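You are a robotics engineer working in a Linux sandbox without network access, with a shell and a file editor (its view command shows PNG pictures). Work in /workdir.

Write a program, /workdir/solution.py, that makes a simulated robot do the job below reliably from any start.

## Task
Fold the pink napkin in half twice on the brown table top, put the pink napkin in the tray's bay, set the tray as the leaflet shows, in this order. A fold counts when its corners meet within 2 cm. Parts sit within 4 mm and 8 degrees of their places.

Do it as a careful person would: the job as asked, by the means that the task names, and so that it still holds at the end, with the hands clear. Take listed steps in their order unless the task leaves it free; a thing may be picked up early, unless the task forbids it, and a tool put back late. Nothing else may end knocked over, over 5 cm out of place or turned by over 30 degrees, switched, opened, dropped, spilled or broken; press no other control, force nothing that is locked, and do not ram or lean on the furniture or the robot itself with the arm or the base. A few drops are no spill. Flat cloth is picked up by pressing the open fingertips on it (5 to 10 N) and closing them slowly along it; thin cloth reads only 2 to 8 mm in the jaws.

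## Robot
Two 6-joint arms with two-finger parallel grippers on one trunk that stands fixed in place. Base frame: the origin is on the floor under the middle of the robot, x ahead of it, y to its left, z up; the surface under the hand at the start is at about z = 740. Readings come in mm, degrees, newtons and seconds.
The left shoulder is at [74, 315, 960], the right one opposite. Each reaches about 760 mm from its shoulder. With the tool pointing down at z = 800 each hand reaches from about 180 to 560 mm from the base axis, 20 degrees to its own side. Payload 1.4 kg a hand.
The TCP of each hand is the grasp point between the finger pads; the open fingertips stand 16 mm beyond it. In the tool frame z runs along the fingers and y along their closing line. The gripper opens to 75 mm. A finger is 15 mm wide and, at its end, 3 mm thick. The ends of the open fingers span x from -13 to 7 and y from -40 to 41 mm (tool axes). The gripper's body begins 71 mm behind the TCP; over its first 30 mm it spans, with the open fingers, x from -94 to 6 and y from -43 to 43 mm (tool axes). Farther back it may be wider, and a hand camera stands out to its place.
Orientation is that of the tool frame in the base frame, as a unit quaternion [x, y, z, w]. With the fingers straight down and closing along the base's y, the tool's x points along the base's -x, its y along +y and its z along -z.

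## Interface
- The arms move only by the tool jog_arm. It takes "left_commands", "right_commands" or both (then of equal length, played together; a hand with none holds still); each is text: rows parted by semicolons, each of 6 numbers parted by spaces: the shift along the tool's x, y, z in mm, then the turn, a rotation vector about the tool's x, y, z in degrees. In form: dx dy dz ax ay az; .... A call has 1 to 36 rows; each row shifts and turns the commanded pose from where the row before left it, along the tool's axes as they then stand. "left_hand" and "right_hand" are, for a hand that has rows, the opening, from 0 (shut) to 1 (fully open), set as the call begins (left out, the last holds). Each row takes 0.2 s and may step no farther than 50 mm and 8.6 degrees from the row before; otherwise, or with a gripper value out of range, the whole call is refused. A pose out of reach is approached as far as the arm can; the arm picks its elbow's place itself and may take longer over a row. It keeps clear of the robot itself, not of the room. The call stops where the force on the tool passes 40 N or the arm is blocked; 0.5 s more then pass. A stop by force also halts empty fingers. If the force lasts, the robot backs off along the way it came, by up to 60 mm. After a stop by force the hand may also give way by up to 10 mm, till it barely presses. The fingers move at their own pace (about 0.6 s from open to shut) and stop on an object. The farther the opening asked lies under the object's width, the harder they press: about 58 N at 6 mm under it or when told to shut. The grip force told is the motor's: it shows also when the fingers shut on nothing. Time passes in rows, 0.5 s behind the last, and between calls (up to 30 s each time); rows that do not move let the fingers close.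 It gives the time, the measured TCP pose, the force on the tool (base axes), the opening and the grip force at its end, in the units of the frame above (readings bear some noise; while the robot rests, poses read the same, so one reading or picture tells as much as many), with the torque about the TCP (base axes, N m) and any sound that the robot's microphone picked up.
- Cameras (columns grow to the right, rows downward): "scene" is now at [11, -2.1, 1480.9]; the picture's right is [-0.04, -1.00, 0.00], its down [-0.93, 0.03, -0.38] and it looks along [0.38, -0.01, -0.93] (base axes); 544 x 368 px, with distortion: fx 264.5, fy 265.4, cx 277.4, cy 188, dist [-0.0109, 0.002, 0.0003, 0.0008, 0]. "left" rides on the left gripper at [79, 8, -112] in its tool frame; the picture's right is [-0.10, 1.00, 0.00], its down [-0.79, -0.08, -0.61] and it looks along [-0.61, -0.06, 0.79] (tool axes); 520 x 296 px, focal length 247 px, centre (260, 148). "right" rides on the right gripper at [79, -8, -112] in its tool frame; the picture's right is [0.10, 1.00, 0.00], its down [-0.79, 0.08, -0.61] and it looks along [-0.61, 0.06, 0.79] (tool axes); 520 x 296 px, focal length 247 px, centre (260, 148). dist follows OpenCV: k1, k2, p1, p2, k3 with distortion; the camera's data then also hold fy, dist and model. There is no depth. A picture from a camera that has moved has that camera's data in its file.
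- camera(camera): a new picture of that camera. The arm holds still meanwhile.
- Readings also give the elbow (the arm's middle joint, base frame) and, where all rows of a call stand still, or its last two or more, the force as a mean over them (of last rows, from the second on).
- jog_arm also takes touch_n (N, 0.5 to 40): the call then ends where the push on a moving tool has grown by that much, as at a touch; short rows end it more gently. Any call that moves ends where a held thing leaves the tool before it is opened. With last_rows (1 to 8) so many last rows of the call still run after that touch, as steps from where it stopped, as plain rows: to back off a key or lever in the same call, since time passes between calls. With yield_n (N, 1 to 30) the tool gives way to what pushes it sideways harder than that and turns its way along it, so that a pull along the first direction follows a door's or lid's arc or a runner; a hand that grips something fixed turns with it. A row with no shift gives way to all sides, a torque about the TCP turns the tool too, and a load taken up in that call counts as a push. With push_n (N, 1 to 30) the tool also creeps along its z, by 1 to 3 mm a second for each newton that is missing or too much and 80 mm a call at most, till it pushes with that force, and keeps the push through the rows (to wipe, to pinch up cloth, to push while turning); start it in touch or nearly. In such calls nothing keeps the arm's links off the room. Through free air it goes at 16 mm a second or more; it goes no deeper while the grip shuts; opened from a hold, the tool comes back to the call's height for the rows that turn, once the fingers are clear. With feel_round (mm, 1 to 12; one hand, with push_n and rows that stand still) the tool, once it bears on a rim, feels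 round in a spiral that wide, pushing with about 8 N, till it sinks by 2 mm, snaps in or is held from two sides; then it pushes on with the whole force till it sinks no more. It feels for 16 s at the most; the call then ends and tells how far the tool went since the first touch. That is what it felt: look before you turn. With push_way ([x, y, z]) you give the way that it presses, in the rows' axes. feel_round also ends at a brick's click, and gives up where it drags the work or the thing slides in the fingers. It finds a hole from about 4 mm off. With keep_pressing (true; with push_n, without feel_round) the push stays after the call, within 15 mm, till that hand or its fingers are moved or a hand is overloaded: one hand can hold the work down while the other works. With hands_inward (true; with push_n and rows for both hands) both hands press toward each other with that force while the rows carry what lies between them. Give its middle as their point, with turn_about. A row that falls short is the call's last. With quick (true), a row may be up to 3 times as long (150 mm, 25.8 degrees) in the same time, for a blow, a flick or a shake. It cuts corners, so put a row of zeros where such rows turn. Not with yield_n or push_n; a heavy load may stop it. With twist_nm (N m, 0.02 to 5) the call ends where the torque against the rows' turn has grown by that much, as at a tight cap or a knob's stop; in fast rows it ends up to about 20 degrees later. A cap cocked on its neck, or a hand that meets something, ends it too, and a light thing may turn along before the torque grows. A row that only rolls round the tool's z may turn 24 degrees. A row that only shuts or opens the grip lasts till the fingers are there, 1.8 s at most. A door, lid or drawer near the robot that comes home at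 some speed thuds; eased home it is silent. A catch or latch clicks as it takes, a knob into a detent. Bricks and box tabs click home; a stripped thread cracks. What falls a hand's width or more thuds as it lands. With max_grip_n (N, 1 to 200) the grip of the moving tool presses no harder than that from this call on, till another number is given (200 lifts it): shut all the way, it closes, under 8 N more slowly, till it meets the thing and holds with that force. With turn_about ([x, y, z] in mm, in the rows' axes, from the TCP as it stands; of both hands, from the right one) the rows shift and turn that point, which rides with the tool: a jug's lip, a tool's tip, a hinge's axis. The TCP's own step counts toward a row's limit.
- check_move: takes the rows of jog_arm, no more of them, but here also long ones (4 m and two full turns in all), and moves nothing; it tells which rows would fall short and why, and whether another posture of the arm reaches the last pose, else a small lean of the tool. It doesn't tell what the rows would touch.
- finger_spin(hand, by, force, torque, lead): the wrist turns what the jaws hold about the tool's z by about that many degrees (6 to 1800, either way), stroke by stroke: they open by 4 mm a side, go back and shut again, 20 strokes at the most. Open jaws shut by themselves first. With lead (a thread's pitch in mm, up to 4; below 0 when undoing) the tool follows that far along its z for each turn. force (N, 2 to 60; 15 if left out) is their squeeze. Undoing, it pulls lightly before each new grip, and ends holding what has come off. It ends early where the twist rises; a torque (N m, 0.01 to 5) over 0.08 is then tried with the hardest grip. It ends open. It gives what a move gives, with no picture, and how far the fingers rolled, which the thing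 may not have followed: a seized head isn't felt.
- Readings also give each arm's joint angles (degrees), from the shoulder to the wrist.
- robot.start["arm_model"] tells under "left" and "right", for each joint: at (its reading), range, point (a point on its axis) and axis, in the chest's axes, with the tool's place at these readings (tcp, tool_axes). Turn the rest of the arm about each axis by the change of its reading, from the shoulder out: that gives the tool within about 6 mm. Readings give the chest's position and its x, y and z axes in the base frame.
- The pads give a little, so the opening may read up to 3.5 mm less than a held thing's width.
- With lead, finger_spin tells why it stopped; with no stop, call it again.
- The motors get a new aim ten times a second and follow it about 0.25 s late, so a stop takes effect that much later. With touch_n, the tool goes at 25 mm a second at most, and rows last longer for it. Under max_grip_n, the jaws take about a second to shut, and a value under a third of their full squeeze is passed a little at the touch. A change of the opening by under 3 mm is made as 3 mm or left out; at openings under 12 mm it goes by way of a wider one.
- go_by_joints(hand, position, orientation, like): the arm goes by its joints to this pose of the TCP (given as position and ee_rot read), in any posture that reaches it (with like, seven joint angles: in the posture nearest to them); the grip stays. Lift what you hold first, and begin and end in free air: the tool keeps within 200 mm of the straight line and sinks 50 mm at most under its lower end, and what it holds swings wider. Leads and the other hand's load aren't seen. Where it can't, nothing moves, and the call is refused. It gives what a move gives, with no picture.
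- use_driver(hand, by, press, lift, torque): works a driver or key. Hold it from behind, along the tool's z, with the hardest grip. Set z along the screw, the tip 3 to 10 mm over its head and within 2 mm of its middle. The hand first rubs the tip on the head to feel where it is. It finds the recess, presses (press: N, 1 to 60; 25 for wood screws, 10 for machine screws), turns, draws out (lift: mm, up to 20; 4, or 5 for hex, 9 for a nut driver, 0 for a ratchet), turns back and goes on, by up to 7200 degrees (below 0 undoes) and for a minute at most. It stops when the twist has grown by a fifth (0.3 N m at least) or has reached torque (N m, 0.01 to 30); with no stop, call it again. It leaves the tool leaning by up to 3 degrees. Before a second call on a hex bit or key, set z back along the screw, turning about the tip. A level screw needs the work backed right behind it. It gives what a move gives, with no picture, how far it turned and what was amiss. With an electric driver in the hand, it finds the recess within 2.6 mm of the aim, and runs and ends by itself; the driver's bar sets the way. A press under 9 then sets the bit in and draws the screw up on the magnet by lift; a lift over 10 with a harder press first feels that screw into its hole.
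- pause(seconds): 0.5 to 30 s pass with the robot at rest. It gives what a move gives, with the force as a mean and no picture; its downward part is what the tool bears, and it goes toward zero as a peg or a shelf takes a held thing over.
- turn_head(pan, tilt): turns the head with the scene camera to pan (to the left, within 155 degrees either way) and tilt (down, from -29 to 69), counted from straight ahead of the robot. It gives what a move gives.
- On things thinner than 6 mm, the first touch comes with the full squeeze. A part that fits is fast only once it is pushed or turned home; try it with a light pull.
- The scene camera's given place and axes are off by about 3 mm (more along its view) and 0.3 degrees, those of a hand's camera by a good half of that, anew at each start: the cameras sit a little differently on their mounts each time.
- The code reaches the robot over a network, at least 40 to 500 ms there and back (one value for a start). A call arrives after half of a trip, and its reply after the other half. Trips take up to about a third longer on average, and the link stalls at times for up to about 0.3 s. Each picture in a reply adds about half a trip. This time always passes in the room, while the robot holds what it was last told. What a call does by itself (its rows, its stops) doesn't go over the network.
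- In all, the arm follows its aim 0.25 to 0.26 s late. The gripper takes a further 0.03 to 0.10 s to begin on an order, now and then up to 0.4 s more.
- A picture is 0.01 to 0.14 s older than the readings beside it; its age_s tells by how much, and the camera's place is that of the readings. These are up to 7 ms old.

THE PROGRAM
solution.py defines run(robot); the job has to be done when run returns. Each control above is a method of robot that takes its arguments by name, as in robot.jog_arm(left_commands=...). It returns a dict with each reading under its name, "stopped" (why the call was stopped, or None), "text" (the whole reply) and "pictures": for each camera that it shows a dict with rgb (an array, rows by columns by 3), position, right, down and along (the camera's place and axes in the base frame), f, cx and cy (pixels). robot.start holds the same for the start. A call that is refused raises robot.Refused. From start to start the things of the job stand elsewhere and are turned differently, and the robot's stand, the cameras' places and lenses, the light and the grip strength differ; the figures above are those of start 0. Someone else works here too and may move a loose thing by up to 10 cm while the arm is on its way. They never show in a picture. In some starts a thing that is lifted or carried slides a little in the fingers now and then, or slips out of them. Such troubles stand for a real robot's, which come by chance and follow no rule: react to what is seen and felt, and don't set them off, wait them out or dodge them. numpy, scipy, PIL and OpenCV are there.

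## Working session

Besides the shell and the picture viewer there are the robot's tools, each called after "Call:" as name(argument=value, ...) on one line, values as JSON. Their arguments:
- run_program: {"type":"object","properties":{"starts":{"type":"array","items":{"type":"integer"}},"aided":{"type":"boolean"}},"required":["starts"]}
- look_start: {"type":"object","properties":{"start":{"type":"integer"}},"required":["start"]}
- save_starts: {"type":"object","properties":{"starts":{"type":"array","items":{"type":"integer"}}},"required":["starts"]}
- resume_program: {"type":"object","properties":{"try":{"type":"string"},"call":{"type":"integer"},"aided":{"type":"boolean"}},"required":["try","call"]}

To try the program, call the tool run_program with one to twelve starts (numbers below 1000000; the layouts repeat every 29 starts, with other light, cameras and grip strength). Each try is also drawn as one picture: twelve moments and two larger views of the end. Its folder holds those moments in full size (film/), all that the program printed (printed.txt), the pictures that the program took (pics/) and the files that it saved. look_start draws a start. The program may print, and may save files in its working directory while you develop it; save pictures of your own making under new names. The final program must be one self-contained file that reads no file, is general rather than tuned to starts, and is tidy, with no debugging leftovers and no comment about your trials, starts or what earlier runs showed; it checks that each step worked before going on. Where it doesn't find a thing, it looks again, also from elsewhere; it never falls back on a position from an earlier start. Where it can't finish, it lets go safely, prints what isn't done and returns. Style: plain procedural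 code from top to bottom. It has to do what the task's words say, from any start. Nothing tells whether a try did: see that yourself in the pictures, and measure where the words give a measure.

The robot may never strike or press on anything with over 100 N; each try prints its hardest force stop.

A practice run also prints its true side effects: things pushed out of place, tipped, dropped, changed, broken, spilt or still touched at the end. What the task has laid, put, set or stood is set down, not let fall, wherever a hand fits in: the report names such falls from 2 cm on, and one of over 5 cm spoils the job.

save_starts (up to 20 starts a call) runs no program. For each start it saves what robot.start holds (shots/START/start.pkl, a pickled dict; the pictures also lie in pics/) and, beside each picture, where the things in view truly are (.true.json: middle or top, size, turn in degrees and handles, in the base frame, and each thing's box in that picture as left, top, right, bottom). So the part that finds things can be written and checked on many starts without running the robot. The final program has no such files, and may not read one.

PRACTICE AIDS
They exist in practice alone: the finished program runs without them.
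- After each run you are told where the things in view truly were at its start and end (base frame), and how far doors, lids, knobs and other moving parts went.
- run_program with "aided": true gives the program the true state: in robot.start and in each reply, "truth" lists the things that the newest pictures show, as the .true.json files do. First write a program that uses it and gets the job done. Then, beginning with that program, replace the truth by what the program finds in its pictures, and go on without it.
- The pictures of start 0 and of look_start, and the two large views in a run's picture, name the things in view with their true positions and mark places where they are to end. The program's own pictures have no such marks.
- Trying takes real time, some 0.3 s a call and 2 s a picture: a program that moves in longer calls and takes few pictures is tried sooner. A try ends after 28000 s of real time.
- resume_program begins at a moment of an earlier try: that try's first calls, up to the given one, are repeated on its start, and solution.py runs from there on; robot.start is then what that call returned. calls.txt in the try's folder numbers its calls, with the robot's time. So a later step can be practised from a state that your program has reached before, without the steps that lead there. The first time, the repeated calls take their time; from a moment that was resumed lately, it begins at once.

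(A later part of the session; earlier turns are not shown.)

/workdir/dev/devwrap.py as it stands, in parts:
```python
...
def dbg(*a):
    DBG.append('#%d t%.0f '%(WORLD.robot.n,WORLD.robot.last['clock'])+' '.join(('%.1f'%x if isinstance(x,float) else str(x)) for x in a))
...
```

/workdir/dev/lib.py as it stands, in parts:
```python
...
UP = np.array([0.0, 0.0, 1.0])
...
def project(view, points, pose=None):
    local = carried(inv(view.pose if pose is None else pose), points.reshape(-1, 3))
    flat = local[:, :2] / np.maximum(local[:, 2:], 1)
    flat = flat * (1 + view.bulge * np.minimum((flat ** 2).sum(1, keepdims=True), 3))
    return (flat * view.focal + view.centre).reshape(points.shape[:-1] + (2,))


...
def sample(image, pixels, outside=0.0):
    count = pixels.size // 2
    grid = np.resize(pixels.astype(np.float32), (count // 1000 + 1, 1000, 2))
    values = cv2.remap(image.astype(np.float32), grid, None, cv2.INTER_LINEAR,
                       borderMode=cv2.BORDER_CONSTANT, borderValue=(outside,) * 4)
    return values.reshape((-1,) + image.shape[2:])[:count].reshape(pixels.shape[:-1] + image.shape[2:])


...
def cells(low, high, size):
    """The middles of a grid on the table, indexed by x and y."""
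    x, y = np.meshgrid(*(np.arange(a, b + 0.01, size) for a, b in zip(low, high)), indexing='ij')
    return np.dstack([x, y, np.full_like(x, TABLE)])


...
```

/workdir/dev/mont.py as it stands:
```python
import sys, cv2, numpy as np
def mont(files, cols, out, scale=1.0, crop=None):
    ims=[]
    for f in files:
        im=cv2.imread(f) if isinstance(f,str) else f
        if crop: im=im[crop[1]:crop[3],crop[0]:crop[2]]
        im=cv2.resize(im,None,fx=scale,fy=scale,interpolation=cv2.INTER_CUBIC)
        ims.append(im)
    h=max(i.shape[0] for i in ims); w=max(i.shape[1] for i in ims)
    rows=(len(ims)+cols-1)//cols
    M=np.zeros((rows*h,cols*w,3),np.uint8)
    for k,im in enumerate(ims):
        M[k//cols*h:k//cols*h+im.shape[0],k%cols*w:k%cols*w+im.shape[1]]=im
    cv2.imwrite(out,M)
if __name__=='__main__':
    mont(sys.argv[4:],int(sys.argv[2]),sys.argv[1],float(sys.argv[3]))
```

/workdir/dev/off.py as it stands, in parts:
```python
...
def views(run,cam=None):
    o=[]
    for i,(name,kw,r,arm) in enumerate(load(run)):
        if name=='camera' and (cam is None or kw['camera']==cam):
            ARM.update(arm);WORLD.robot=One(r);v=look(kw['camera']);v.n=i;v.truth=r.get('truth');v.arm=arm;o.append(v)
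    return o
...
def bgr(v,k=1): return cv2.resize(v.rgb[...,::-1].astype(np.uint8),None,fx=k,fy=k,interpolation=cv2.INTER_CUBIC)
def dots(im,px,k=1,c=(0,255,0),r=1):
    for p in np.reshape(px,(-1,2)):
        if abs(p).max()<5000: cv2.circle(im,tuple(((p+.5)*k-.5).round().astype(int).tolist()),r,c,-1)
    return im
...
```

Call:
run_program(starts=[0,146,2,148,4,150,155,12,160,18,164,20], aided=true)

```text
start 0: the program ran to its end; ended at 2024 s after 1043 calls; force stops 0; side effects: none; picture: runs/069_start0/film.png
truly, at the start (base frame, mm): pink napkin middle [425.0, 104.0, 740.0], its own corners [[260.0, 274.0, 741.0], [258.0, -50.0, 741.0], [581.0, -59.0, 742.0], [584.0, 265.0, 741.0]], 100% lying open; brown table top top [590.0, 100.0, 740.0], turned -90.0 degrees; tray's bay top [365.0, -225.0, 748.0], turned -90.0 degrees; toasting flute middle [416.0, 327.0, 799.0], turned -170.0 degrees; copper bottle sleeve middle [311.0, 423.0, 762.0], turned -159.0 degrees; slim vase middle [288.0, 340.0, 782.0], turned -84.0 degrees; toasting flute middle [604.0, 490.0, 799.0], turned 100.0 degrees; small sparkling wine bottle middle [603.0, 378.0, 832.0], turned 172.0 degrees; silk rose middle [280.0, 249.0, 750.0], turned 36.0 degrees; rose block middle [410.0, 485.0, 761.0], turned -90.0 degrees; oak toast tray middle [400.0, -225.0, 754.0], turned -90.0 degrees
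truly, at the end (base frame, mm): pink napkin middle [374.0, -231.0, 752.0], its own corners [[445.0, -144.0, 750.0], [445.0, -155.0, 751.0], [452.0, -178.0, 753.0], [444.0, -139.0, 749.0]], 27% lying open; brown table top top [590.0, 100.0, 740.0], turned -90.0 degrees; tray's bay top [365.0, -225.0, 748.0], turned -90.0 degrees; toasting flute middle [502.0, -123.0, 807.0], turned 151.0 degrees; copper bottle sleeve middle [502.0, -192.0, 770.0], turned 113.0 degrees; slim vase middle [503.0, -264.0, 790.0], turned -174.0 degrees; toasting flute middle [502.0, -327.0, 807.0], turned 52.0 degrees; small sparkling wine bottle middle [503.0, -192.0, 844.0], turned 87.0 degrees; silk rose middle [502.0, -264.0, 820.0], turned 121.0 degrees; rose block middle [410.0, 485.0, 761.0], turned -90.0 degrees; oak toast tray middle [400.0, -225.0, 754.0], turned -90.0 degrees
A mishap: the fingers have missed the sleeve.
A mishap: the fingers have missed the rose.
A mishap: the fingers have missed the rose.
A mishap: the fingers have missed the rose.
A mishap: the flute has slipped out.

start 146: the program ran to its end; ended at 1039 s after 507 calls; force stops 0; side effects: none; picture: runs/069_start146/film.png
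truly, at the start (base frame, mm): pink napkin middle [391.0, -7.0, 740.0], its own corners [[236.0, 171.0, 741.0], [216.0, -152.0, 741.0], [538.0, -177.0, 742.0], [556.0, 145.0, 746.0]], 100% lying open; brown table top top [540.0, 0.0, 740.0], turned -90.0 degrees; tray's bay top [315.0, -325.0, 748.0], turned -90.0 degrees; toasting flute middle [230.0, 414.0, 799.0], turned 43.0 degrees; copper bottle sleeve middle [201.0, 209.0, 762.0], turned -179.0 degrees; slim vase middle [594.0, 345.0, 782.0], turned -37.0 degrees; toasting flute middle [472.0, 445.0, 799.0], turned 22.0 degrees; small sparkling wine bottle middle [278.0, 215.0, 832.0], turned -94.0 degrees; silk rose middle [205.0, 303.0, 749.0], turned 112.0 degrees; rose block middle [360.0, 385.0, 761.0], turned -90.0 degrees; oak toast tray middle [350.0, -325.0, 754.0], turned -90.0 degrees; leaflet middle [654.0, 77.0, 873.0], turned -88.0 degrees
truly, at the end (base frame, mm): pink napkin middle [326.0, -318.0, 751.0], its own corners [[394.0, -231.0, 750.0], [403.0, -239.0, 750.0], [405.0, -248.0, 751.0], [393.0, -236.0, 749.0]], 27% lying open; brown table top top [540.0, 0.0, 740.0], turned -90.0 degrees; tray's bay top [315.0, -325.0, 748.0], turned -90.0 degrees; toasting flute middle [230.0, 414.0, 799.0], turned 43.0 degrees; copper bottle sleeve middle [452.0, -293.0, 770.0], turned 129.0 degrees; slim vase middle [452.0, -363.0, 790.0], turned -67.0 degrees; toasting flute middle [472.0, 445.0, 799.0], turned 22.0 degrees; small sparkling wine bottle middle [453.0, -292.0, 844.0], turned -164.0 degrees; silk rose middle [205.0, 303.0, 749.0], turned 112.0 degrees; rose block middle [360.0, 385.0, 761.0], turned -90.0 degrees; oak toast tray middle [350.0, -325.0, 754.0], turned -90.0 degrees
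A mishap: stopped in row 4 (right hand): the held thing left the tool; the commanded pose is now the measured one.
A mishap: no hand can take the rose.
A mishap: no hand can take the rose.
A mishap: no hand can take the rose.
A mishap: no hand can take the rose.
A mishap: no hand can take the rose.
Stopped, because no hand can take the rose. Not done: set the rose, set the flute, set the flute.

start 2: the program ran to its end; ended at 1877 s after 914 calls; force stops 0; side effects: none; picture: runs/069_start2/film.png
truly, at the start (base frame, mm): pink napkin middle [458.0, -47.0, 740.0], its own corners [[290.0, 119.0, 741.0], [295.0, -205.0, 741.0], [618.0, -205.0, 742.0], [613.0, 117.0, 741.0]], 100% lying open; brown table top top [640.0, -50.0, 740.0], turned -90.0 degrees; tray's bay top [415.0, -375.0, 748.0], turned -90.0 degrees; toasting flute middle [422.0, 195.0, 799.0], turned 22.0 degrees; copper bottle sleeve middle [312.0, 185.0, 762.0], turned -170.0 degrees; slim vase middle [331.0, 293.0, 782.0], turned 145.0 degrees; toasting flute middle [482.0, 460.0, 799.0], turned -135.0 degrees; small sparkling wine bottle middle [583.0, 229.0, 832.0], turned 134.0 degrees; silk rose middle [473.0, 407.0, 749.0], turned -99.0 degrees; rose block middle [460.0, 335.0, 761.0], turned -90.0 degrees; oak toast tray middle [450.0, -375.0, 754.0], turned -90.0 degrees
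truly, at the end (base frame, mm): pink napkin middle [414.0, -399.0, 755.0], its own corners [[487.0, -316.0, 750.0], [479.0, -342.0, 763.0], [500.0, -363.0, 754.0], [486.0, -316.0, 749.0]], 27% lying open; brown table top top [640.0, -50.0, 740.0], turned -90.0 degrees; tray's bay top [415.0, -375.0, 748.0], turned -90.0 degrees; toasting flute middle [552.0, -273.0, 807.0], turned -118.0 degrees; copper bottle sleeve middle [551.0, -342.0, 770.0], turned -169.0 degrees; slim vase middle [553.0, -414.0, 790.0], turned -177.0 degrees; toasting flute middle [394.0, -109.0, 799.0], turned 138.0 degrees; small sparkling wine bottle middle [551.0, -341.0, 844.0], turned 61.0 degrees; silk rose middle [552.0, -415.0, 820.0], turned 103.0 degrees; rose block middle [460.0, 335.0, 761.0], turned -90.0 degrees; oak toast tray middle [450.0, -375.0, 754.0], turned -90.0 degrees
A mishap: the place for the flute is not to be seen.
A mishap: the flute has swung too far in the fingers.
A mishap: the place for the flute is not to be seen.
A mishap: the place for the flute is not to be seen.
A mishap: the place for the flute is not to be seen.
A mishap: the place for the flute is not to be seen.
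A mishap: the flute has swung too far in the fingers.
Stopped, because the flute has swung too far in the fingers. Not done: set the flute.

start 148: the program ran to its end; ended at 1350 s after 742 calls; force stops 0; side effects: none; picture: runs/069_start148/film.png
truly, at the start (base frame, mm): pink napkin middle [375.0, 54.0, 740.0], its own corners [[210.0, 224.0, 741.0], [208.0, -100.0, 741.0], [531.0, -109.0, 742.0], [534.0, 215.0, 741.0]], 100% lying open; brown table top top [540.0, 50.0, 740.0], turned -90.0 degrees; tray's bay top [315.0, -275.0, 748.0], turned -90.0 degrees; toasting flute middle [235.0, 391.0, 799.0], turned 139.0 degrees; copper bottle sleeve middle [239.0, 268.0, 762.0], turned 101.0 degrees; slim vase middle [344.0, 343.0, 782.0], turned -167.0 degrees; toasting flute middle [444.0, 355.0, 799.0], turned -42.0 degrees; small sparkling wine bottle middle [562.0, 297.0, 832.0], turned -130.0 degrees; silk rose middle [412.0, 253.0, 749.0], turned 100.0 degrees; rose block middle [360.0, 435.0, 761.0], turned -90.0 degrees; oak toast tray middle [350.0, -275.0, 754.0], turned -90.0 degrees; leaflet middle [696.0, 17.0, 873.0], turned -99.0 degrees
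truly, at the end (base frame, mm): pink napkin middle [324.0, -277.0, 754.0], its own corners [[396.0, -189.0, 750.0], [392.0, -204.0, 751.0], [395.0, -210.0, 751.0], [399.0, -188.0, 749.0]], 26% lying open; brown table top top [540.0, 50.0, 740.0], turned -90.0 degrees; tray's bay top [315.0, -275.0, 748.0], turned -90.0 degrees; toasting flute middle [452.0, -377.0, 807.0], turned 48.0 degrees; copper bottle sleeve middle [451.0, -242.0, 770.0], turned 107.0 degrees; slim vase middle [453.0, -313.0, 790.0], turned 134.0 degrees; toasting flute middle [452.0, -173.0, 807.0], turned -70.0 degrees; small sparkling wine bottle middle [452.0, -242.0, 844.0], turned 159.0 degrees; silk rose middle [452.0, -313.0, 820.0], turned 68.0 degrees; rose block middle [360.0, 435.0, 761.0], turned -90.0 degrees; oak toast tray middle [350.0, -275.0, 754.0], turned -90.0 degrees

start 4: the program ran to its end; ended at 829 s after 315 calls; force stops 0; side effects: toast bottle is still touched; picture: runs/069_start4/film.png
truly, at the start (base frame, mm): pink napkin middle [555.0, -9.0, 740.0], its own corners [[397.0, 166.0, 741.0], [383.0, -157.0, 741.0], [704.0, -176.0, 743.0], [719.0, 146.0, 741.0]], 100% lying open; brown table top top [690.0, 0.0, 740.0], turned -90.0 degrees; tray's bay top [465.0, -325.0, 748.0], turned -90.0 degrees; toasting flute middle [582.0, 306.0, 799.0], turned -46.0 degrees; copper bottle sleeve middle [384.0, 266.0, 762.0], turned -86.0 degrees; slim vase middle [430.0, 343.0, 782.0], turned -8.0 degrees; toasting flute middle [553.0, 214.0, 799.0], turned 30.0 degrees; small sparkling wine bottle middle [503.0, 307.0, 832.0], turned -79.0 degrees; silk rose middle [736.0, 367.0, 749.0], turned -60.0 degrees; rose block middle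 [510.0, 385.0, 761.0], turned -90.0 degrees; oak toast tray middle [500.0, -325.0, 754.0], turned -90.0 degrees
truly, at the end (base frame, mm): pink napkin middle [469.0, -326.0, 753.0], its own corners [[538.0, -241.0, 749.0], [549.0, -272.0, 749.0], [549.0, -270.0, 755.0], [537.0, -239.0, 749.0]], 26% lying open; brown table top top [690.0, 0.0, 740.0], turned -90.0 degrees; tray's bay top [465.0, -325.0, 748.0], turned -90.0 degrees; toasting flute middle [582.0, 306.0, 799.0], turned -46.0 degrees; copper bottle sleeve middle [603.0, -293.0, 770.0], turned -142.0 degrees; slim vase middle [430.0, 343.0, 782.0], turned -8.0 degrees; toasting flute middle [553.0, 214.0, 799.0], turned 30.0 degrees; small sparkling wine bottle middle [593.0, -293.0, 885.0], turned -157.0 degrees; silk rose middle [736.0, 367.0, 749.0], turned -60.0 degrees; oak toast tray middle [500.0, -325.0, 754.0], turned -90.0 degrees; leaflet middle [857.0, 2.0, 873.0], turned -97.0 degrees
A mishap: stopped in row 5 (left hand): the held thing left the tool; the commanded pose is now the measured one.
A mishap: the sleeve has slipped out.
A mishap: the bottle has slipped out.
A mishap: the place for the bottle is not to be seen.
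A mishap: the right hand finds no way.
A mishap: the right hand finds no way.
A mishap: the right hand finds no way.
Stopped, because the right hand finds no way. Not done: set the bottle, set the vase, set the rose, set the flute, set the flute.
A mishap while letting go: the right hand finds no way.
A mishap while letting go: the right hand finds no way.
A mishap while letting go: the right hand finds no way.

start 150: the program ran to its end; ended at 1452 s after 817 calls; force stops 0; side effects: toast rose is still touched; picture: runs/069_start150/film.png
truly, at the start (base frame, mm): pink napkin middle [391.0, -55.0, 740.0], its own corners [[217.0, 105.0, 741.0], [234.0, -218.0, 741.0], [556.0, -207.0, 743.0], [540.0, 115.0, 741.0]], 100% lying open; brown table top top [590.0, -50.0, 740.0], turned -90.0 degrees; tray's bay top [365.0, -375.0, 748.0], turned -90.0 degrees; toasting flute middle [672.0, 218.0, 799.0], turned -177.0 degrees; copper bottle sleeve middle [336.0, 234.0, 762.0], turned 98.0 degrees; slim vase middle [275.0, 311.0, 782.0], turned -14.0 degrees; toasting flute middle [586.0, 163.0, 799.0], turned -61.0 degrees; small sparkling wine bottle middle [424.0, 164.0, 832.0], turned 5.0 degrees; silk rose middle [277.0, 407.0, 749.0], turned 123.0 degrees; rose block middle [410.0, 335.0, 761.0], turned -90.0 degrees; oak toast tray middle [400.0, -375.0, 754.0], turned -90.0 degrees
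truly, at the end (base frame, mm): pink napkin middle [377.0, -394.0, 754.0], its own corners [[441.0, -308.0, 750.0], [455.0, -321.0, 749.0], [463.0, -340.0, 749.0], [439.0, -311.0, 749.0]], 27% lying open; brown table top top [590.0, -50.0, 740.0], turned -90.0 degrees; tray's bay top [365.0, -375.0, 748.0], turned -90.0 degrees; toasting flute middle [672.0, 218.0, 799.0], turned -177.0 degrees; copper bottle sleeve middle [502.0, -343.0, 770.0], turned 49.0 degrees; slim vase middle [503.0, -415.0, 790.0], turned -105.0 degrees; toasting flute middle [586.0, 163.0, 799.0], turned -61.0 degrees; small sparkling wine bottle middle [502.0, -342.0, 844.0], turned -65.0 degrees; silk rose middle [502.0, -418.0, 904.0], turned 57.0 degrees; oak toast tray middle [400.0, -375.0, 754.0], turned -90.0 degrees; leaflet middle [778.0, -114.0, 873.0], turned -109.0 degrees
A mishap: the rose does not go in.
A mishap: the right hand finds no way.
A mishap: the right hand finds no way.
A mishap: the right hand finds no way.
A mishap: the right hand finds no way.
Stopped, because the right hand finds no way. Not done: set the rose, set the flute, set the flute.
A mishap while letting go: the right hand finds no way.
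A mishap while letting go: the right hand finds no way.
A mishap while letting go: the right hand finds no way.

start 155: the program ran to its end; ended at 1787 s after 890 calls; force stops 0; side effects: none; picture: runs/069_start155/film.png
truly, at the start (base frame, mm): pink napkin middle [475.0, -96.0, 740.0], its own corners [[310.0, 74.0, 741.0], [308.0, -250.0, 741.0], [631.0, -259.0, 742.0], [634.0, 65.0, 741.0]], 100% lying open; brown table top top [640.0, -100.0, 740.0], turned -90.0 degrees; tray's bay top [415.0, -425.0, 748.0], turned -90.0 degrees; toasting flute middle [511.0, 198.0, 799.0], turned -103.0 degrees; copper bottle sleeve middle [699.0, 171.0, 762.0], turned -114.0 degrees; slim vase middle [486.0, 107.0, 782.0], turned 174.0 degrees; toasting flute middle [684.0, 60.0, 799.0], turned -78.0 degrees; small sparkling wine bottle middle [356.0, 279.0, 832.0], turned 28.0 degrees; silk rose middle [343.0, 94.0, 750.0], turned -152.0 degrees; rose block middle [460.0, 285.0, 761.0], turned -90.0 degrees; oak toast tray middle [450.0, -425.0, 754.0], turned -90.0 degrees
truly, at the end (base frame, mm): pink napkin middle [416.0, -416.0, 752.0], its own corners [[493.0, -330.0, 750.0], [486.0, -357.0, 751.0], [496.0, -361.0, 751.0], [489.0, -332.0, 749.0]], 27% lying open; brown table top top [640.0, -100.0, 740.0], turned -90.0 degrees; tray's bay top [415.0, -425.0, 748.0], turned -90.0 degrees; toasting flute middle [552.0, -323.0, 807.0], turned 120.0 degrees; copper bottle sleeve middle [553.0, -393.0, 770.0], turned 144.0 degrees; slim vase middle [551.0, -463.0, 790.0], turned -154.0 degrees; toasting flute middle [373.0, -170.0, 762.0], turned -138.0 degrees; small sparkling wine bottle middle [552.0, -392.0, 844.0],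 turned -54.0 degrees; silk rose middle [550.0, -463.0, 820.0], turned 102.0 degrees; oak toast tray middle [450.0, -425.0, 754.0], turned -90.0 degrees; rose block middle [460.0, 285.0, 761.0], turned -90.0 degrees
A mishap: the place for the vase is not to be seen.
A mishap: the place for the flute is not to be seen.
A mishap: the flute has slipped out.
A mishap: the flute has not stayed where it was put.
A mishap: the flute is not where it was.
A mishap: the flute is not where it was.
Stopped, because the flute is not where it was. Not done: set the flute.

start 12: the program ran to its end; ended at 1246 s after 548 calls; force stops 0; side effects: toast bottle is still touched; picture: runs/069_start12/film.png
truly, at the start (base frame, mm): pink napkin middle [531.0, -64.0, 740.0], its own corners [[364.0, 103.0, 741.0], [367.0, -220.0, 741.0], [689.0, -223.0, 743.0], [687.0, 99.0, 741.0]], 100% lying open; brown table top top [690.0, -50.0, 740.0], turned -90.0 degrees; tray's bay top [465.0, -375.0, 748.0], turned -90.0 degrees; toasting flute middle [369.0, 345.0, 799.0], turned 78.0 degrees; copper bottle sleeve middle [755.0, 194.0, 762.0], turned 29.0 degrees; slim vase middle [529.0, 406.0, 782.0], turned 112.0 degrees; toasting flute middle [392.0, 172.0, 799.0], turned 145.0 degrees; small sparkling wine bottle middle [502.0, 239.0, 832.0], turned -180.0 degrees; silk rose middle [614.0, 271.0, 749.0], turned 32.0 degrees; rose block middle [510.0, 335.0, 761.0], turned -90.0 degrees; oak toast tray middle [500.0, -375.0, 754.0], turned -90.0 degrees
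truly, at the end (base frame, mm): pink napkin middle [466.0, -357.0, 755.0], its own corners [[535.0, -271.0, 751.0], [525.0, -294.0, 751.0], [543.0, -313.0, 749.0], [540.0, -275.0, 749.0]], 26% lying open; brown table top top [690.0, -50.0, 740.0], turned -90.0 degrees; tray's bay top [465.0, -375.0, 748.0], turned -90.0 degrees; toasting flute middle [369.0, 345.0, 799.0], turned 78.0 degrees; copper bottle sleeve middle [603.0, -343.0, 770.0], turned -58.0 degrees; slim vase middle [529.0, 406.0, 782.0], turned 112.0 degrees; small sparkling wine bottle middle [608.0, -327.0, 890.0], turned 109.0 degrees; silk rose middle [614.0, 271.0, 749.0], turned 32.0 degrees; oak toast tray middle [500.0, -375.0, 754.0], turned -90.0 degrees; leaflet middle [905.0, -201.0, 873.0], turned -93.0 degrees
A mishap: the sleeve is not where it was.
A mishap: the sleeve does not go in.
A mishap: the sleeve has slipped out.
A mishap: the sleeve has slipped out.
A mishap: the bottle has swung too far in the fingers.
A mishap: the right hand finds no way.
A mishap: the right hand finds no way.
A mishap: the right hand finds no way.
A mishap: the right hand finds no way.
Stopped, because the right hand finds no way. Not done: set the bottle, set the vase, set the rose, set the flute, set the flute.
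A mishap while letting go: the right hand finds no way.
A mishap while letting go: the right hand finds no way.
A mishap while letting go: the right hand finds no way.

start 160: the program ran to its end; ended at 1807 s after 903 calls; force stops 1, the hardest at 40 N; side effects: none; picture: runs/069_start160/film.png
truly, at the start (base frame, mm): pink napkin middle [361.0, 5.0, 740.0], its own corners [[197.0, 175.0, 741.0], [194.0, -148.0, 741.0], [516.0, -157.0, 743.0], [520.0, 165.0, 741.0]], 100% lying open; brown table top top [540.0, 0.0, 740.0], turned -90.0 degrees; tray's bay top [315.0, -325.0, 748.0], turned -90.0 degrees; toasting flute middle [244.0, 355.0, 799.0], turned 104.0 degrees; copper bottle sleeve middle [554.0, 282.0, 762.0], turned -42.0 degrees; slim vase middle [324.0, 476.0, 782.0], turned 150.0 degrees; toasting flute middle [456.0, 219.0, 799.0], turned 84.0 degrees; small sparkling wine bottle middle [300.0, 249.0, 832.0], turned -19.0 degrees; silk rose middle [528.0, 417.0, 749.0], turned 31.0 degrees; oak toast tray middle [350.0, -325.0, 754.0], turned -90.0 degrees; rose block middle [360.0, 385.0, 761.0], turned -90.0 degrees
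truly, at the end (base frame, mm): pink napkin middle [355.0, -281.0, 758.0], its own corners [[336.0, -116.0, 746.0], [355.0, -155.0, 744.0], [442.0, -339.0, 772.0], [393.0, -221.0, 749.0]], 36% lying open; brown table top top [540.0, 0.0, 740.0], turned -90.0 degrees; tray's bay top [315.0, -325.0, 748.0], turned -90.0 degrees; toasting flute middle [452.0, -223.0, 807.0], turned -128.0 degrees; copper bottle sleeve middle [453.0, -293.0, 770.0], turned -77.0 degrees; slim vase middle [453.0, -365.0, 790.0], turned 149.0 degrees; toasting flute middle [452.0, -427.0, 807.0], turned 69.0 degrees; small sparkling wine bottle middle [453.0, -292.0, 844.0], turned -98.0 degrees; silk rose middle [455.0, -366.0, 820.0], turned 56.0 degrees; rose block middle [360.0, 385.0, 761.0], turned -90.0 degrees; oak toast tray middle [350.0, -325.0, 754.0], turned -90.0 degrees
A mishap: stopped in row 6 (left hand): the arm was blocked (arm near the other arm); the commanded pose is now the measured one.
A mishap: the sleeve has slipped out.

start 18: the program ran to its end; ended at 1662 s after 769 calls; force stops 0; side effects: none; picture: runs/069_start18/film.png
truly, at the start (base frame, mm): pink napkin middle [504.0, -4.0, 740.0], its own corners [[334.0, 160.0, 741.0], [343.0, -164.0, 741.0], [665.0, -160.0, 743.0], [657.0, 162.0, 741.0]], 100% lying open; brown table top top [690.0, 0.0, 740.0], turned -90.0 degrees; tray's bay top [465.0, -325.0, 748.0], turned -90.0 degrees; toasting flute middle [492.0, 503.0, 799.0], turned -123.0 degrees; copper bottle sleeve middle [349.0, 332.0, 762.0], turned 101.0 degrees; slim vase middle [482.0, 371.0, 782.0], turned 116.0 degrees; toasting flute middle [739.0, 267.0, 799.0], turned -48.0 degrees; small sparkling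 wine bottle middle [525.0, 255.0, 832.0], turned 67.0 degrees; silk rose middle [614.0, 385.0, 749.0], turned 126.0 degrees; oak toast tray middle [500.0, -325.0, 754.0], turned -90.0 degrees; rose block middle [604.0, 431.0, 761.0], turned -120.0 degrees
truly, at the end (base frame, mm): pink napkin middle [467.0, -313.0, 752.0], its own corners [[546.0, -221.0, 751.0], [541.0, -282.0, 750.0], [558.0, -281.0, 749.0], [545.0, -231.0, 749.0]], 29% lying open; brown table top top [690.0, 0.0, 740.0], turned -90.0 degrees; tray's bay top [465.0, -325.0, 748.0], turned -90.0 degrees; toasting flute middle [602.0, -427.0, 807.0], turned -174.0 degrees; copper bottle sleeve middle [602.0, -293.0, 770.0], turned -6.0 degrees; slim vase middle [603.0, -364.0, 790.0], turned 87.0 degrees; toasting flute middle [601.0, -223.0, 807.0], turned -160.0 degrees; small sparkling wine bottle middle [603.0, -294.0, 844.0], turned -15.0 degrees; silk rose middle [602.0, -363.0, 820.0], turned 49.0 degrees; oak toast tray middle [500.0, -325.0, 754.0], turned -90.0 degrees
A mishap: the rose has slipped out.
A mishap: the place for the flute is not to be seen.
A mishap: the place for the flute is not to be seen.

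start 164: the program ran to its end; ended at 1412 s after 753 calls; force stops 0; side effects: toast rose is still touched; picture: runs/069_start164/film.png
truly, at the start (base frame, mm): pink napkin middle [399.0, -110.0, 740.0], its own corners [[238.0, 63.0, 741.0], [229.0, -260.0, 741.0], [551.0, -275.0, 742.0], [561.0, 47.0, 741.0]], 100% lying open; brown table top top [590.0, -100.0, 740.0], turned -90.0 degrees; tray's bay top [365.0, -425.0, 748.0], turned -90.0 degrees; toasting flute middle [309.0, 113.0, 799.0], turned 35.0 degrees; copper bottle sleeve middle [695.0, 143.0, 762.0], turned -71.0 degrees; slim vase middle [494.0, 233.0, 782.0], turned 52.0 degrees; toasting flute middle [458.0, 368.0, 799.0], turned -93.0 degrees; small sparkling wine bottle middle [363.0, 192.0, 832.0], turned 88.0 degrees; silk rose middle [379.0, 351.0, 750.0], turned 76.0 degrees; rose block middle [388.0, 309.0, 761.0], turned -87.0 degrees; oak toast tray middle [400.0, -425.0, 754.0], turned -90.0 degrees
truly, at the end (base frame, mm): pink napkin middle [371.0, -438.0, 751.0], its own corners [[444.0, -348.0, 750.0], [441.0, -364.0, 751.0], [442.0, -370.0, 752.0], [444.0, -353.0, 749.0]], 27% lying open; brown table top top [590.0, -100.0, 740.0], turned -90.0 degrees; tray's bay top [365.0, -425.0, 748.0], turned -90.0 degrees; copper bottle sleeve middle [502.0, -392.0, 770.0], turned -144.0 degrees; slim vase middle [502.0, -463.0, 790.0], turned 34.0 degrees; toasting flute middle [458.0, 368.0, 799.0], turned -93.0 degrees; small sparkling wine bottle middle [503.0, -392.0, 844.0], turned 21.0 degrees; silk rose middle [502.0, -462.0, 907.0], turned 103.0 degrees; oak toast tray middle [400.0, -425.0, 754.0], turned -90.0 degrees; leaflet middle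 [786.0, -233.0, 873.0], turned -89.0 degrees
A mishap: the rose does not go in.
A mishap: the right hand finds no way.
A mishap: the right hand finds no way.
A mishap: the right hand finds no way.
A mishap: the right hand finds no way.
Stopped, because the right hand finds no way. Not done: set the rose, set the flute, set the flute.
A mishap while letting go: the right hand finds no way.
A mishap while letting go: the right hand finds no way.
A mishap while letting go: the right hand finds no way.

start 20: the program ran to its end; ended at 1441 s after 751 calls; force stops 0; side effects: none; picture: runs/069_start20/film.png
truly, at the start (base frame, mm): pink napkin middle [507.0, 47.0, 740.0], its own corners [[335.0, 209.0, 741.0], [347.0, -114.0, 741.0], [669.0, -108.0, 742.0], [659.0, 214.0, 741.0]], 100% lying open; brown table top top [640.0, 50.0, 740.0], turned -90.0 degrees; tray's bay top [415.0, -275.0, 748.0], turned -90.0 degrees; toasting flute middle [548.0, 333.0, 799.0], turned 32.0 degrees; copper bottle sleeve middle [320.0, 359.0, 762.0], turned 152.0 degrees; slim vase middle [305.0, 267.0, 782.0], turned 170.0 degrees; toasting flute middle [582.0, 415.0, 799.0], turned -24.0 degrees; small sparkling wine bottle middle [657.0, 259.0, 832.0], turned 19.0 degrees; silk rose middle [396.0, 414.0, 749.0], turned 11.0 degrees; rose block middle [460.0, 435.0, 761.0], turned -90.0 degrees; oak toast tray middle [450.0, -275.0, 754.0], turned -90.0 degrees
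truly, at the end (base frame, mm): pink napkin middle [423.0, -276.0, 752.0], its own corners [[481.0, -178.0, 749.0], [477.0, -182.0, 751.0], [497.0, -212.0, 749.0], [482.0, -179.0, 749.0]], 27% lying open; brown table top top [640.0, 50.0, 740.0], turned -90.0 degrees; tray's bay top [415.0, -275.0, 748.0], turned -90.0 degrees; toasting flute middle [552.0, -173.0, 807.0], turned -28.0 degrees; copper bottle sleeve middle [552.0, -242.0, 770.0], turned 34.0 degrees; slim vase middle [553.0, -315.0, 790.0], turned -142.0 degrees; toasting flute middle [552.0, -377.0, 807.0], turned -41.0 degrees; small sparkling wine bottle middle [552.0, -241.0, 844.0], turned -42.0 degrees; silk rose middle [552.0, -314.0, 820.0], turned 111.0 degrees; rose block middle [460.0, 435.0, 761.0], turned -90.0 degrees; oak toast tray middle [450.0, -275.0, 754.0], turned -90.0 degrees
A mishap: the fingers have missed the rose.
```

```bash
cd /workdir/runs; for s in 0 146 2 148 4 150 155 12 160 18 164 20; do echo == $s; grep 'NAP2\| strip \| end \|tips\|NAP3\|MISHAP.*napkin\|pinched.*0\.0' 069_start$s/dbg.txt | cut -d' ' -f3- | cut -c1-165 | sed 's/  */ /g'; done
```

```text
== 0
NAP2 c0 [528 293 742] c3 [-1 -5 -1] c1 [ 7 -318 0] c2-c1 [ -3 -10 1] top 14.0 [16.2, 15.8]
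strip [379.4 -33.8 2.1] corner [151.4 -0.7] [150.6 2.7 0. ] 318.9 c [160 321 155 3 152 -6 159 316]
end [142.4 189.6 0. ] guess [146.4 195.9] c [142 186 144 93 136 88 141 180] holds [-127.7 30.9] [-34.6 29.4]
tips -29,-52,10 -116,-65,24 miss 6,-1,4 -5,-5,0
NAP3 c0 [511 181 742] x [0 7 3 0] y [ 0 -22 -18 -8] z [ 0 -1 2 -1] MAX 23.1 top 31.0 [13.7, 24.1]
== 146
pinched c0 [257 167 741] c3 [274 -14 0] c1 [ -18 -318 0] c2-c1 [282 -20 1] top 30.0 [1.9, 1.9]
NAP2 c0 [509 185 742] c3 [-3 -6 -1] c1 [ -3 -319 1] c2-c1 [-4 -9 0] top 15.0 [16.2, 16.2]
strip [ 354.6 -139.1 0.1] corner [149.5 -0.8] [148.5 1. 0. ] 320.9 c [154 323 151 4 147 -4 151 317]
end [139.5 228.6 0. ] guess [144.5 233.1] c [139 227 151 135 146 132 136 221] holds [-128.9 30.7] [-29.8 26.9]
tips -26,-37,9 -123,-52,25 miss 6,-1,5 -2,-1,-1
NAP3 c0 [494 101 742] x [ 0 9 12 -3] y [ 0 -4 -10 -7] z [ 0 -1 1 -1] MAX 15.7 top 29.0 [13.8, 24.0]
== 2
NAP2 c0 [524 147 742] c3 [ 1 -5 -1] c1 [ 3 -318 0] c2-c1 [ -2 -10 1] top 15.0 [16.1, 16.2]
strip [ 369.3 -178.2 -0. ] corner [158.2 -0.2] [156.8 1.1 0. ] 321.9 c [154 325 157 7 155 -2 155 320]
end [152.6 268.7 0. ] guess [153.2 273.1] c [146 263 145 174 141 171 147 258] holds [-132.4 31.3] [-28.9 28.7]
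tips -24,-46,13 -120,-60,26 miss 9,-1,6 -4,-1,3
NAP3 c0 [524 111 742] x [0 3 2 1] y [ 0 -47 -47 -6] z [ 0 28 33 -1] MAX 57.5 top 36.0 [13.8, 24.0]
== 148
pinched c0 [232 223 741] c3 [275 -3 0] c1 [ 6 -320 0] c2-c1 [272 -6 1] top 30.0 [2.3, 2.0]
NAP2 c0 [545 235 742] c3 [-1 -5 -1] c1 [ -24 -317 0] c2-c1 [ -2 -10 1] top 14.0 [15.7, 16.2]
strip [361.8 -78.7 -4.3] corner [156.2 0.9] [154.3 1.1 0. ] 319.4 c [158 326 158 8 157 -1 158 321]
end [149.9 188.4 0. ] guess [151.2 196.4] c [151 187 141 100 136 97 149 182] holds [-132.1 28. ] [-31.1 27.9]
tips -32,-41,10 -130,-47,23 miss 5,0,3 -5,0,0
NAP3 c0 [525 116 742] x [ 0 -1 -1 0] y [ 0 -3 -6 -6] z [ 0 1 2 -1] MAX 6.4 top 30.0 [13.9, 24.1]
== 4
NAP2 c0 [528 183 741] c3 [ 1 -3 0] c1 [ -4 -316 1] c2-c1 [ -2 -10 0] top 15.0 [16.3, 16.3]
strip [ 365.1 -144.5 -0.9] corner [156.4 -1. ] [155.6 0.8 0. ] 322.6 c [157 330 158 14 156 4 158 327]
end [147.8 229.2 0. ] guess [151.4 240.1] c [147 233 144 150 140 147 149 228] holds [-132.6 32.3] [-29.2 26.8]
tips -29,-58,15 -124,-68,27 miss 8,0,6 -6,-3,4
NAP3 c0 [519 114 741] x [0 5 7 1] y [ 0 -18 -17 -6] z [0 0 0 0] MAX 18.7 top 26.0 [13.9, 24.1]
== 150
pinched c0 [245 104 741] c3 [278 8 0] c1 [ 11 -321 0] c2-c1 [281 6 1] top 30.0 [1.8, 2.2]
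NAP2 c0 [509 131 742] c3 [-2 -4 -1] c1 [ 18 -317 0] c2-c1 [-1 -8 1] top 14.0 [15.8, 16.2]
strip [ 379.3 -202. 4. ] corner [157.4 -0.8] [157.6 2.4 0. ] 324.1 c [152 323 148 5 146 -2 150 319]
end [156.8 287.3 0. ] guess [152.4 289.1] c [144 281 150 190 147 187 142 276] holds [-133.4 29. ] [-23.2 31.3]
tips -6,-35,11 -118,-51,21 miss 1,1,1 -2,-1,1
NAP3 c0 [503 99 742] x [ 0 10 12 -3] y [ 0 -4 -8 -6] z [ 0 -1 -1 -1] MAX 15.1 top 27.0 [13.8, 24.0]
== 155
NAP2 c0 [529 94 742] c3 [-3 -3 -1] c1 [ 3 -317 0] c2-c1 [-4 -9 1] top 13.0 [16.3, 16.3]
strip [ 373.3 -229.2 1.2] corner [155.2 -0.3] [155. -0.7 0. ] 320.6 c [162 319 158 2 154 -6 159 316]
end [145.6 282.8 0. ] guess [150.2 285.6] c [145 273 144 182 138 178 142 269] holds [-131.6 31.3] [-32.2 29.6]
tips -35,-35,11 -130,-48,23 miss 4,-2,3 -6,-3,1
NAP3 c0 [523 63 742] x [ 0 -8 -10 -4] y [ 0 -9 -13 -3] z [ 0 14 21 -1] MAX 26.6 top 33.0 [13.7, 24.1]
== 12
NAP2 c0 [513 123 745] c3 [ 7 -3 -4] c1 [ 11 -315 -3] c2-c1 [ -1 -11 0] top 15.0 [15.9, 16.1]
strip [ 368.3 -202.7 0.2] corner [157.1 1.4] [155.8 -1.4 0. ] 324.4 c [145 325 155 10 154 0 152 322]
end [146.3 279. 0. ] guess [152.1 289.4] c [136 272 141 191 136 187 142 268] holds [-134.2 26.5] [-28.3 28.6]
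tips -17,-43,11 -120,-56,21 miss 4,0,2 -5,-1,2
NAP3 c0 [506 93 744] x [ 0 8 13 7] y [ 0 -52 -54 -5] z [ 0 22 26 -3] MAX 61.3 top 39.0 [13.8, 24.2]
== 160
pinched c0 [508 159 741] c3 [-202 18 0] c1 [ -33 -314 0] c2-c1 [-184 9 0] top 28.0 [0.0, 2.3]
pinched c0 [535 182 745] c3 [-45 24 -4] c1 [ 1 -320 -4] c2-c1 [-1 25 0] top 22.0 [1.7, 0.0]
NAP2 c0 [360 210 753] c3 [125 -9 -12] c1 [ -9 -319 -1] c2-c1 [194 -2 -8] top 17.0 [15.7, 15.7]
strip [ 354.5 -109.7 -2.4] corner [195.3 -5.5] [196.5 -4. 0. ] 313.2 c [ -7 319 -3 0 190 6 117 315]
end [148.3 202.4 0. ] guess [190.3 196. ] c [-31 197 22 123 242 35 101 199] holds [-179.3 34.6] [-28.7 28.6]
tips 172,-71,1 17,-81,10 miss 2,-2,0 1,2,1
NAP3 c0 [313 133 751] c3 [142 -26 -10] c1 [ 19 -22 -9] c2-c1 [ 247 -126 -1] top 31.0 [14.5, 23.8]
== 18
NAP2 c0 [527 189 743] c3 [ 2 -8 -2] c1 [ 0 -316 0] c2-c1 [ -3 -13 0] top 14.0 [15.8, 16.4]
strip [ 370.5 -135.8 -1.1] corner [155.1 0.5] [151.7 0.8 0. ] 320.4 c [150 327 156 11 153 -1 152 319]
end [158.6 225.9 0. ] guess [150.1 229.2] c [153 223 144 136 141 131 153 212] holds [-132.6 33. ] [-29.7 28.8]
tips -13,-66,13 -115,-77,25 miss 5,-3,4 -2,-3,2
NAP3 c0 [523 126 741] x [ 0 14 20 3] y [ 0 -72 -76 -16] z [ 0 22 28 0] MAX 83.4 top 41.0 [13.9, 24.1]
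== 164
NAP2 c0 [523 85 742] c3 [-1 -5 -1] c1 [ 9 -318 0] c2-c1 [-3 -9 0] top 13.0 [15.8, 15.8]
strip [ 378.4 -246.3 1.6] corner [152.5 0.2] [150.1 -0.2 0. ] 320.1 c [153 327 153 8 150 0 152 322]
end [155.2 282. 0. ] guess [147.5 285.1] c [149 279 140 187 133 184 148 274] holds [-127.8 28.4] [-30.7 30.4]
tips -21,-42,11 -120,-55,19 miss 0,1,-1 -3,-1,1
NAP3 c0 [518 54 742] x [ 0 -1 -1 -1] y [ 0 -8 -12 -6] z [ 0 1 7 -1] MAX 13.9 top 29.0 [14.0, 24.1]
== 20
NAP2 c0 [515 240 742] c3 [-1 -4 -1] c1 [ 20 -317 0] c2-c1 [-1 -9 0] top 14.0 [16.2, 15.8]
strip [379.8 -98.7 3.6] corner [158.8 1.2] [157.1 -1.1 0. ] 321.7 c [156 329 156 11 154 2 155 325]
end [148.4 190.1 0. ] guess [153.8 198.7] c [145 193 137 104 132 100 144 189] holds [-138.7 30.4] [-30.3 30. ]
tips -19,-60,10 -120,-79,27 miss 7,-2,7 -6,-2,0
NAP3 c0 [510 132 742] x [ 0 1 -1 0] y [ 0 -19 -19 -5] z [ 0 6 11 -1] MAX 22.0 top 35.0 [13.8, 24.0]
```

```bash
cd /workdir/dev; cat > t23.py <<'E'
from off import *
ims=[]
for s in (2,12,18,148):
    run='069_start%d'%s
    n=int([l for l in open(f'../runs/{run}/dbg.txt') if 'CHECKPOINT 3' in l][0].split()[0][1:])
    vs=[v for v in views(run) if n-12<v.n<=n+8]
    r=[v for v in vs if v.camera=='right'];sc=[v for v in vs if v.camera=='scene' and v.n>n][0]
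    for v in r[:2]:
        im=bgr(v,1)
        c=np.array([t['own_corners'] for t in v.truth if 'napkin' in t['name']][0])
        for p,col in zip(project(v,c),((0,0,255),(0,255,0),(255,0,0),(0,255,255))): dots(im,p,1,col,2)
        ims.append(im)
    v=sc;c=np.array([t['own_corners'] for t in v.truth if 'napkin' in t['name']][0])
    g=cells(c[0,:2]-[200,250],c[0,:2]+[40,30],0.82)[::-1,::-1]
    ims.append(sample(v.rgb,project(v,g+5*UP))[...,::-1].astype(np.uint8).copy())
mont(ims,3,'/tmp/a.png',0.9)
E
python3 t23.py; grep -h 'landed\|alone' ../runs/069_start{2,12,18,148,0}/dbg.txt | cut -c1-130
```

```text
#115 t296 landed c0 [518 109 742] x [ 0 -1 -5  1] y [  0 -52 -56  -6] z [ 0 35 41 -1] MAX 69.6 top 43.0 [1.8, 2.0]
#117 t300 alone c0 [524 111 742] x [ 0 -2 -7  1] y [  0 -53 -56  -6] z [ 0 36 42 -1] MAX 70.3 top 44.0 [13.8, 2.0]
#125 t317 landed c0 [503  92 743] x [ 0  1 -4  6] y [  0 -48 -52  -5] z [ 0 33 42 -2] MAX 67.0 top 45.0 [1.8, 2.1]
#127 t322 alone c0 [506  93 743] x [ 0  0 -5  6] y [  0 -48 -52  -5] z [ 0 34 42 -2] MAX 67.0 top 45.0 [13.8, 2.1]
#125 t341 landed c0 [519 124 741] x [ 0 12  8  4] y [  0 -69 -74 -16] z [ 0 31 44  0] MAX 86.5 top 45.0 [1.9, 2.1]
#127 t346 alone c0 [523 126 741] x [ 0 11  6  3] y [  0 -69 -74 -16] z [ 0 33 44  0] MAX 86.3 top 45.0 [13.9, 2.1]
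#205 t451 landed c0 [525 115 742] x [  0 -10 -16  -1] y [  0 -45 -49  -7] z [ 0 38 45 -1] MAX 68.4 top 47.0 [2.0, 2.0]
#207 t455 alone c0 [526 116 742] x [  0  -8 -14  -1] y [  0 -45 -49  -6] z [ 0 41 47 -1] MAX 69.3 top 49.0 [13.9, 2.0]
#145 t383 landed c0 [510 180 742] x [ 0  2 -6  0] y [  0 -60 -66  -7] z [ 0 40 46 -1] MAX 80.7 top 48.0 [1.8, 2.2]
#147 t388 alone c0 [511 181 742] x [ 0  2 -6  0] y [  0 -61 -66  -8] z [ 0 41 46 -1] MAX 80.7 top 48.0 [13.7, 2.2]
```

View /tmp/a.png

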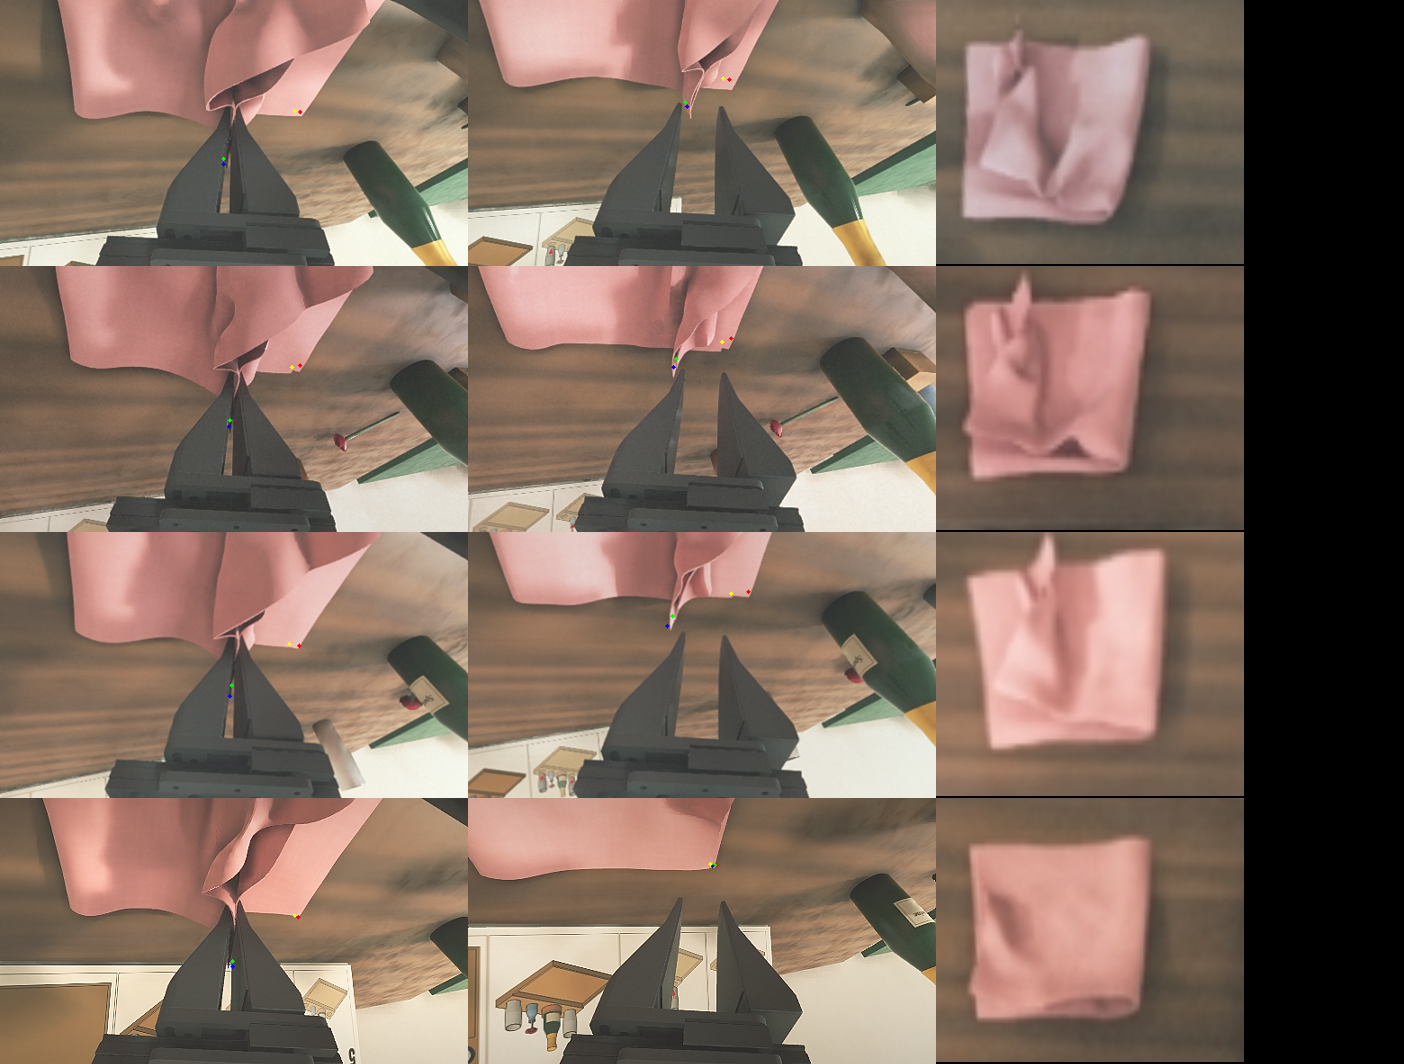

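```bash
cd /workdir/runs; for s in 0 146 2 148 4 150 155 12 18 164 20; do echo == $s; grep 'quarter\|scooped\| dry\|there' 069_start$s/dbg.txt | cut -d' ' -f3- | sed 's/quarter.*var/var/; s/c0 \[[^]]*\]//; s/  */ /g' | cut -c1-100 | paste -sd' ' | sed 's/ var/\nvar/g; s/ top [0-9.]*//g; s/z \[[^]]*\] MAX [0-9.]*//g; s/\[[0-9.]*, /[/g'; done
```

```text
== 0
var 52 34 10 scooped x [ 0 9 10 0] y [ 0 -5 -21 -8]  [2.2] dry x [ 0 3 13 0] y [ 0 -7 -28 -4]  [2.2] dryoff x [ 0 3 13 0] y [ 0 -7 -28 -5]  [16.2]
var 40 34 10 scooped x [ 0 4 13 -1] y [ 0 -10 -37 -5]  [2.9] there x [0 1 7 0] y [ 0 -11 -35 4]  [2.9]
== 146
var 52 28 0
var 52 28 0 scooped x [ 0 10 13 -3] y [ 0 -4 -10 -7]  [3.8] dry x [ 0 10 12 -2] y [ 0 -6 -14 -8]  [3.5] dryoff x [ 0 10 13 -2] y [ 0 -6 -14 -7]  [15.7]
var 40 34 0 scooped x [ 0 11 14 -2] y [ 0 -5 -12 -7]  [2.7] there x [ 0 9 11 -1] y [ 0 -7 -17 -5]  [2.4]
== 2
var 52 34 18 scooped x [ 0 -5 4 0] y [ 0 -29 -36 -6]  [2.0] dry x [ 0 -6 6 1] y [ 0 -28 -36 -7]  [2.0] dryoff x [ 0 -5 8 2] y [ 0 -29 -37 -7]  [16.0]
var 40 42 16 scooped x [ 0 -4 7 1] y [ 0 -31 -44 -6]  [5.5] there x [ 0 -8 11 -1] y [ 0 -26 -43 0]  [5.4]
== 148
var 52 34 10 scooped x [ 0 -2 -1 0] y [ 0 -3 -6 -7]  [2.9] dry x [ 0 -1 4 0] y [ 0 -4 -11 -7]  [2.9] dryoff x [ 0 -1 3 0] y [ 0 -4 -11 -7]  [15.9]
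var 40 34 10 scooped x [0 2 7 0] y [ 0 -9 -17 -7]  [2.3] there x [ 0 -4 -1 3] y [ 0 -15 -22 1]  [2.3]
== 4
var 52 28 0 scooped x [ 0 10 6 1] y [ 0 -22 -19 -6]  [2.4] dry x [ 0 10 10 1] y [ 0 -29 -28 -7]  [2.4] dryoff x [ 0 11 10 2] y [ 0 -29 -27 -7]  [16.3]
var 40 34 0 scooped x [ 0 10 8 1] y [ 0 -27 -24 -6]  [2.7] there x [ 0 11 12 -1] y [ 0 -31 -31 1]  [2.4]
== 150
var 52 34 18 scooped x [ 0 14 17 -2] y [ 0 -8 -16 -6]  [2.9] dry x [ 0 14 17 -2] y [ 0 -13 -21 -5]  [2.9] dryoff x [ 0 14 17 -2] y [ 0 -13 -20 -5]  [15.8]
var 40 42 16 scooped x [ 0 15 17 -1] y [ 0 -13 -30 -5]  [7.0] there x [ 0 13 21 -2] y [ 0 -13 -33 -3]  [6.7]
== 155
var 52 34 10 scooped x [ 0 -13 -12 -3] y [ 0 -7 -7 -4]  [1.9] dry x [ 0 -9 -2 -3] y [ 0 -16 -19 -4]  [1.9] dryoff x [ 0 -8 -1 -2] y [ 0 -17 -21 -5]  [15.9]
var 40 34 10 scooped x [ 0 -10 -4 -3] y [ 0 -16 -17 -5]  [2.2] there x [ 0 -6 3 -3] y [ 0 -27 -32 -2]  [2.2]
== 12
var 52 28 0 scooped x [ 0 -8 0 6] y [ 0 -13 -13 -5]  [3.5] dry x [ 0 -6 6 7] y [ 0 -16 -16 -5]  [2.3] dryoff x [ 0 -6 6 7] y [ 0 -16 -16 -5]  [16.3]
var 40 34 0 scooped x [ 0 -6 6 7] y [ 0 -18 -22 -6]  [2.5] there x [ 0 -9 7 6] y [ 0 -23 -41 -4]  [2.5]
== 18
var 52 34 10 scooped x [ 0 -1 16 3] y [ 0 -62 -64 -16]  [1.9] dry x [ 0 -3 15 3] y [ 0 -51 -54 -17]  [1.9] dryoff x [ 0 -3 15 3] y [ 0 -51 -54 -17]  [16.0]
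var 40 34 10 scooped x [ 0 0 16 3] y [ 0 -51 -51 -17]  [1.9] there x [ 0 -5 12 -1] y [ 0 -61 -61 -10]  [1.9]
== 164
var 52 28 0 scooped x [ 0 -1 -1 0] y [ 0 -8 -11 -6]  [4.0] dry x [0 0 0 0] y [ 0 -9 -13 -7]  [2.5] dryoff x [ 0 -1 -1 -1] y [ 0 -9 -13 -7]  [15.5]
var 40 34 0 scooped x [ 0 -1 -1 -1] y [ 0 -8 -11 -6]  [9.7] there x [ 0 -3 -2 0] y [ 0 -16 -20 -5]  [9.7]
== 20
var 52 34 18 scooped x [ 0 -4 4 0] y [ 0 -4 -23 -5]  [2.8] dry x [ 0 -5 13 0] y [ 0 -4 -30 -5]  [2.8] dryoff x [ 0 -4 14 1] y [ 0 -4 -29 -5]  [15.7]
var 40 42 16 scooped x [ 0 -4 13 1] y [ 0 -5 -31 -6]  [2.8] there x [ 0 -4 15 1] y [ 0 -4 -34 -1]  [2.8]
```

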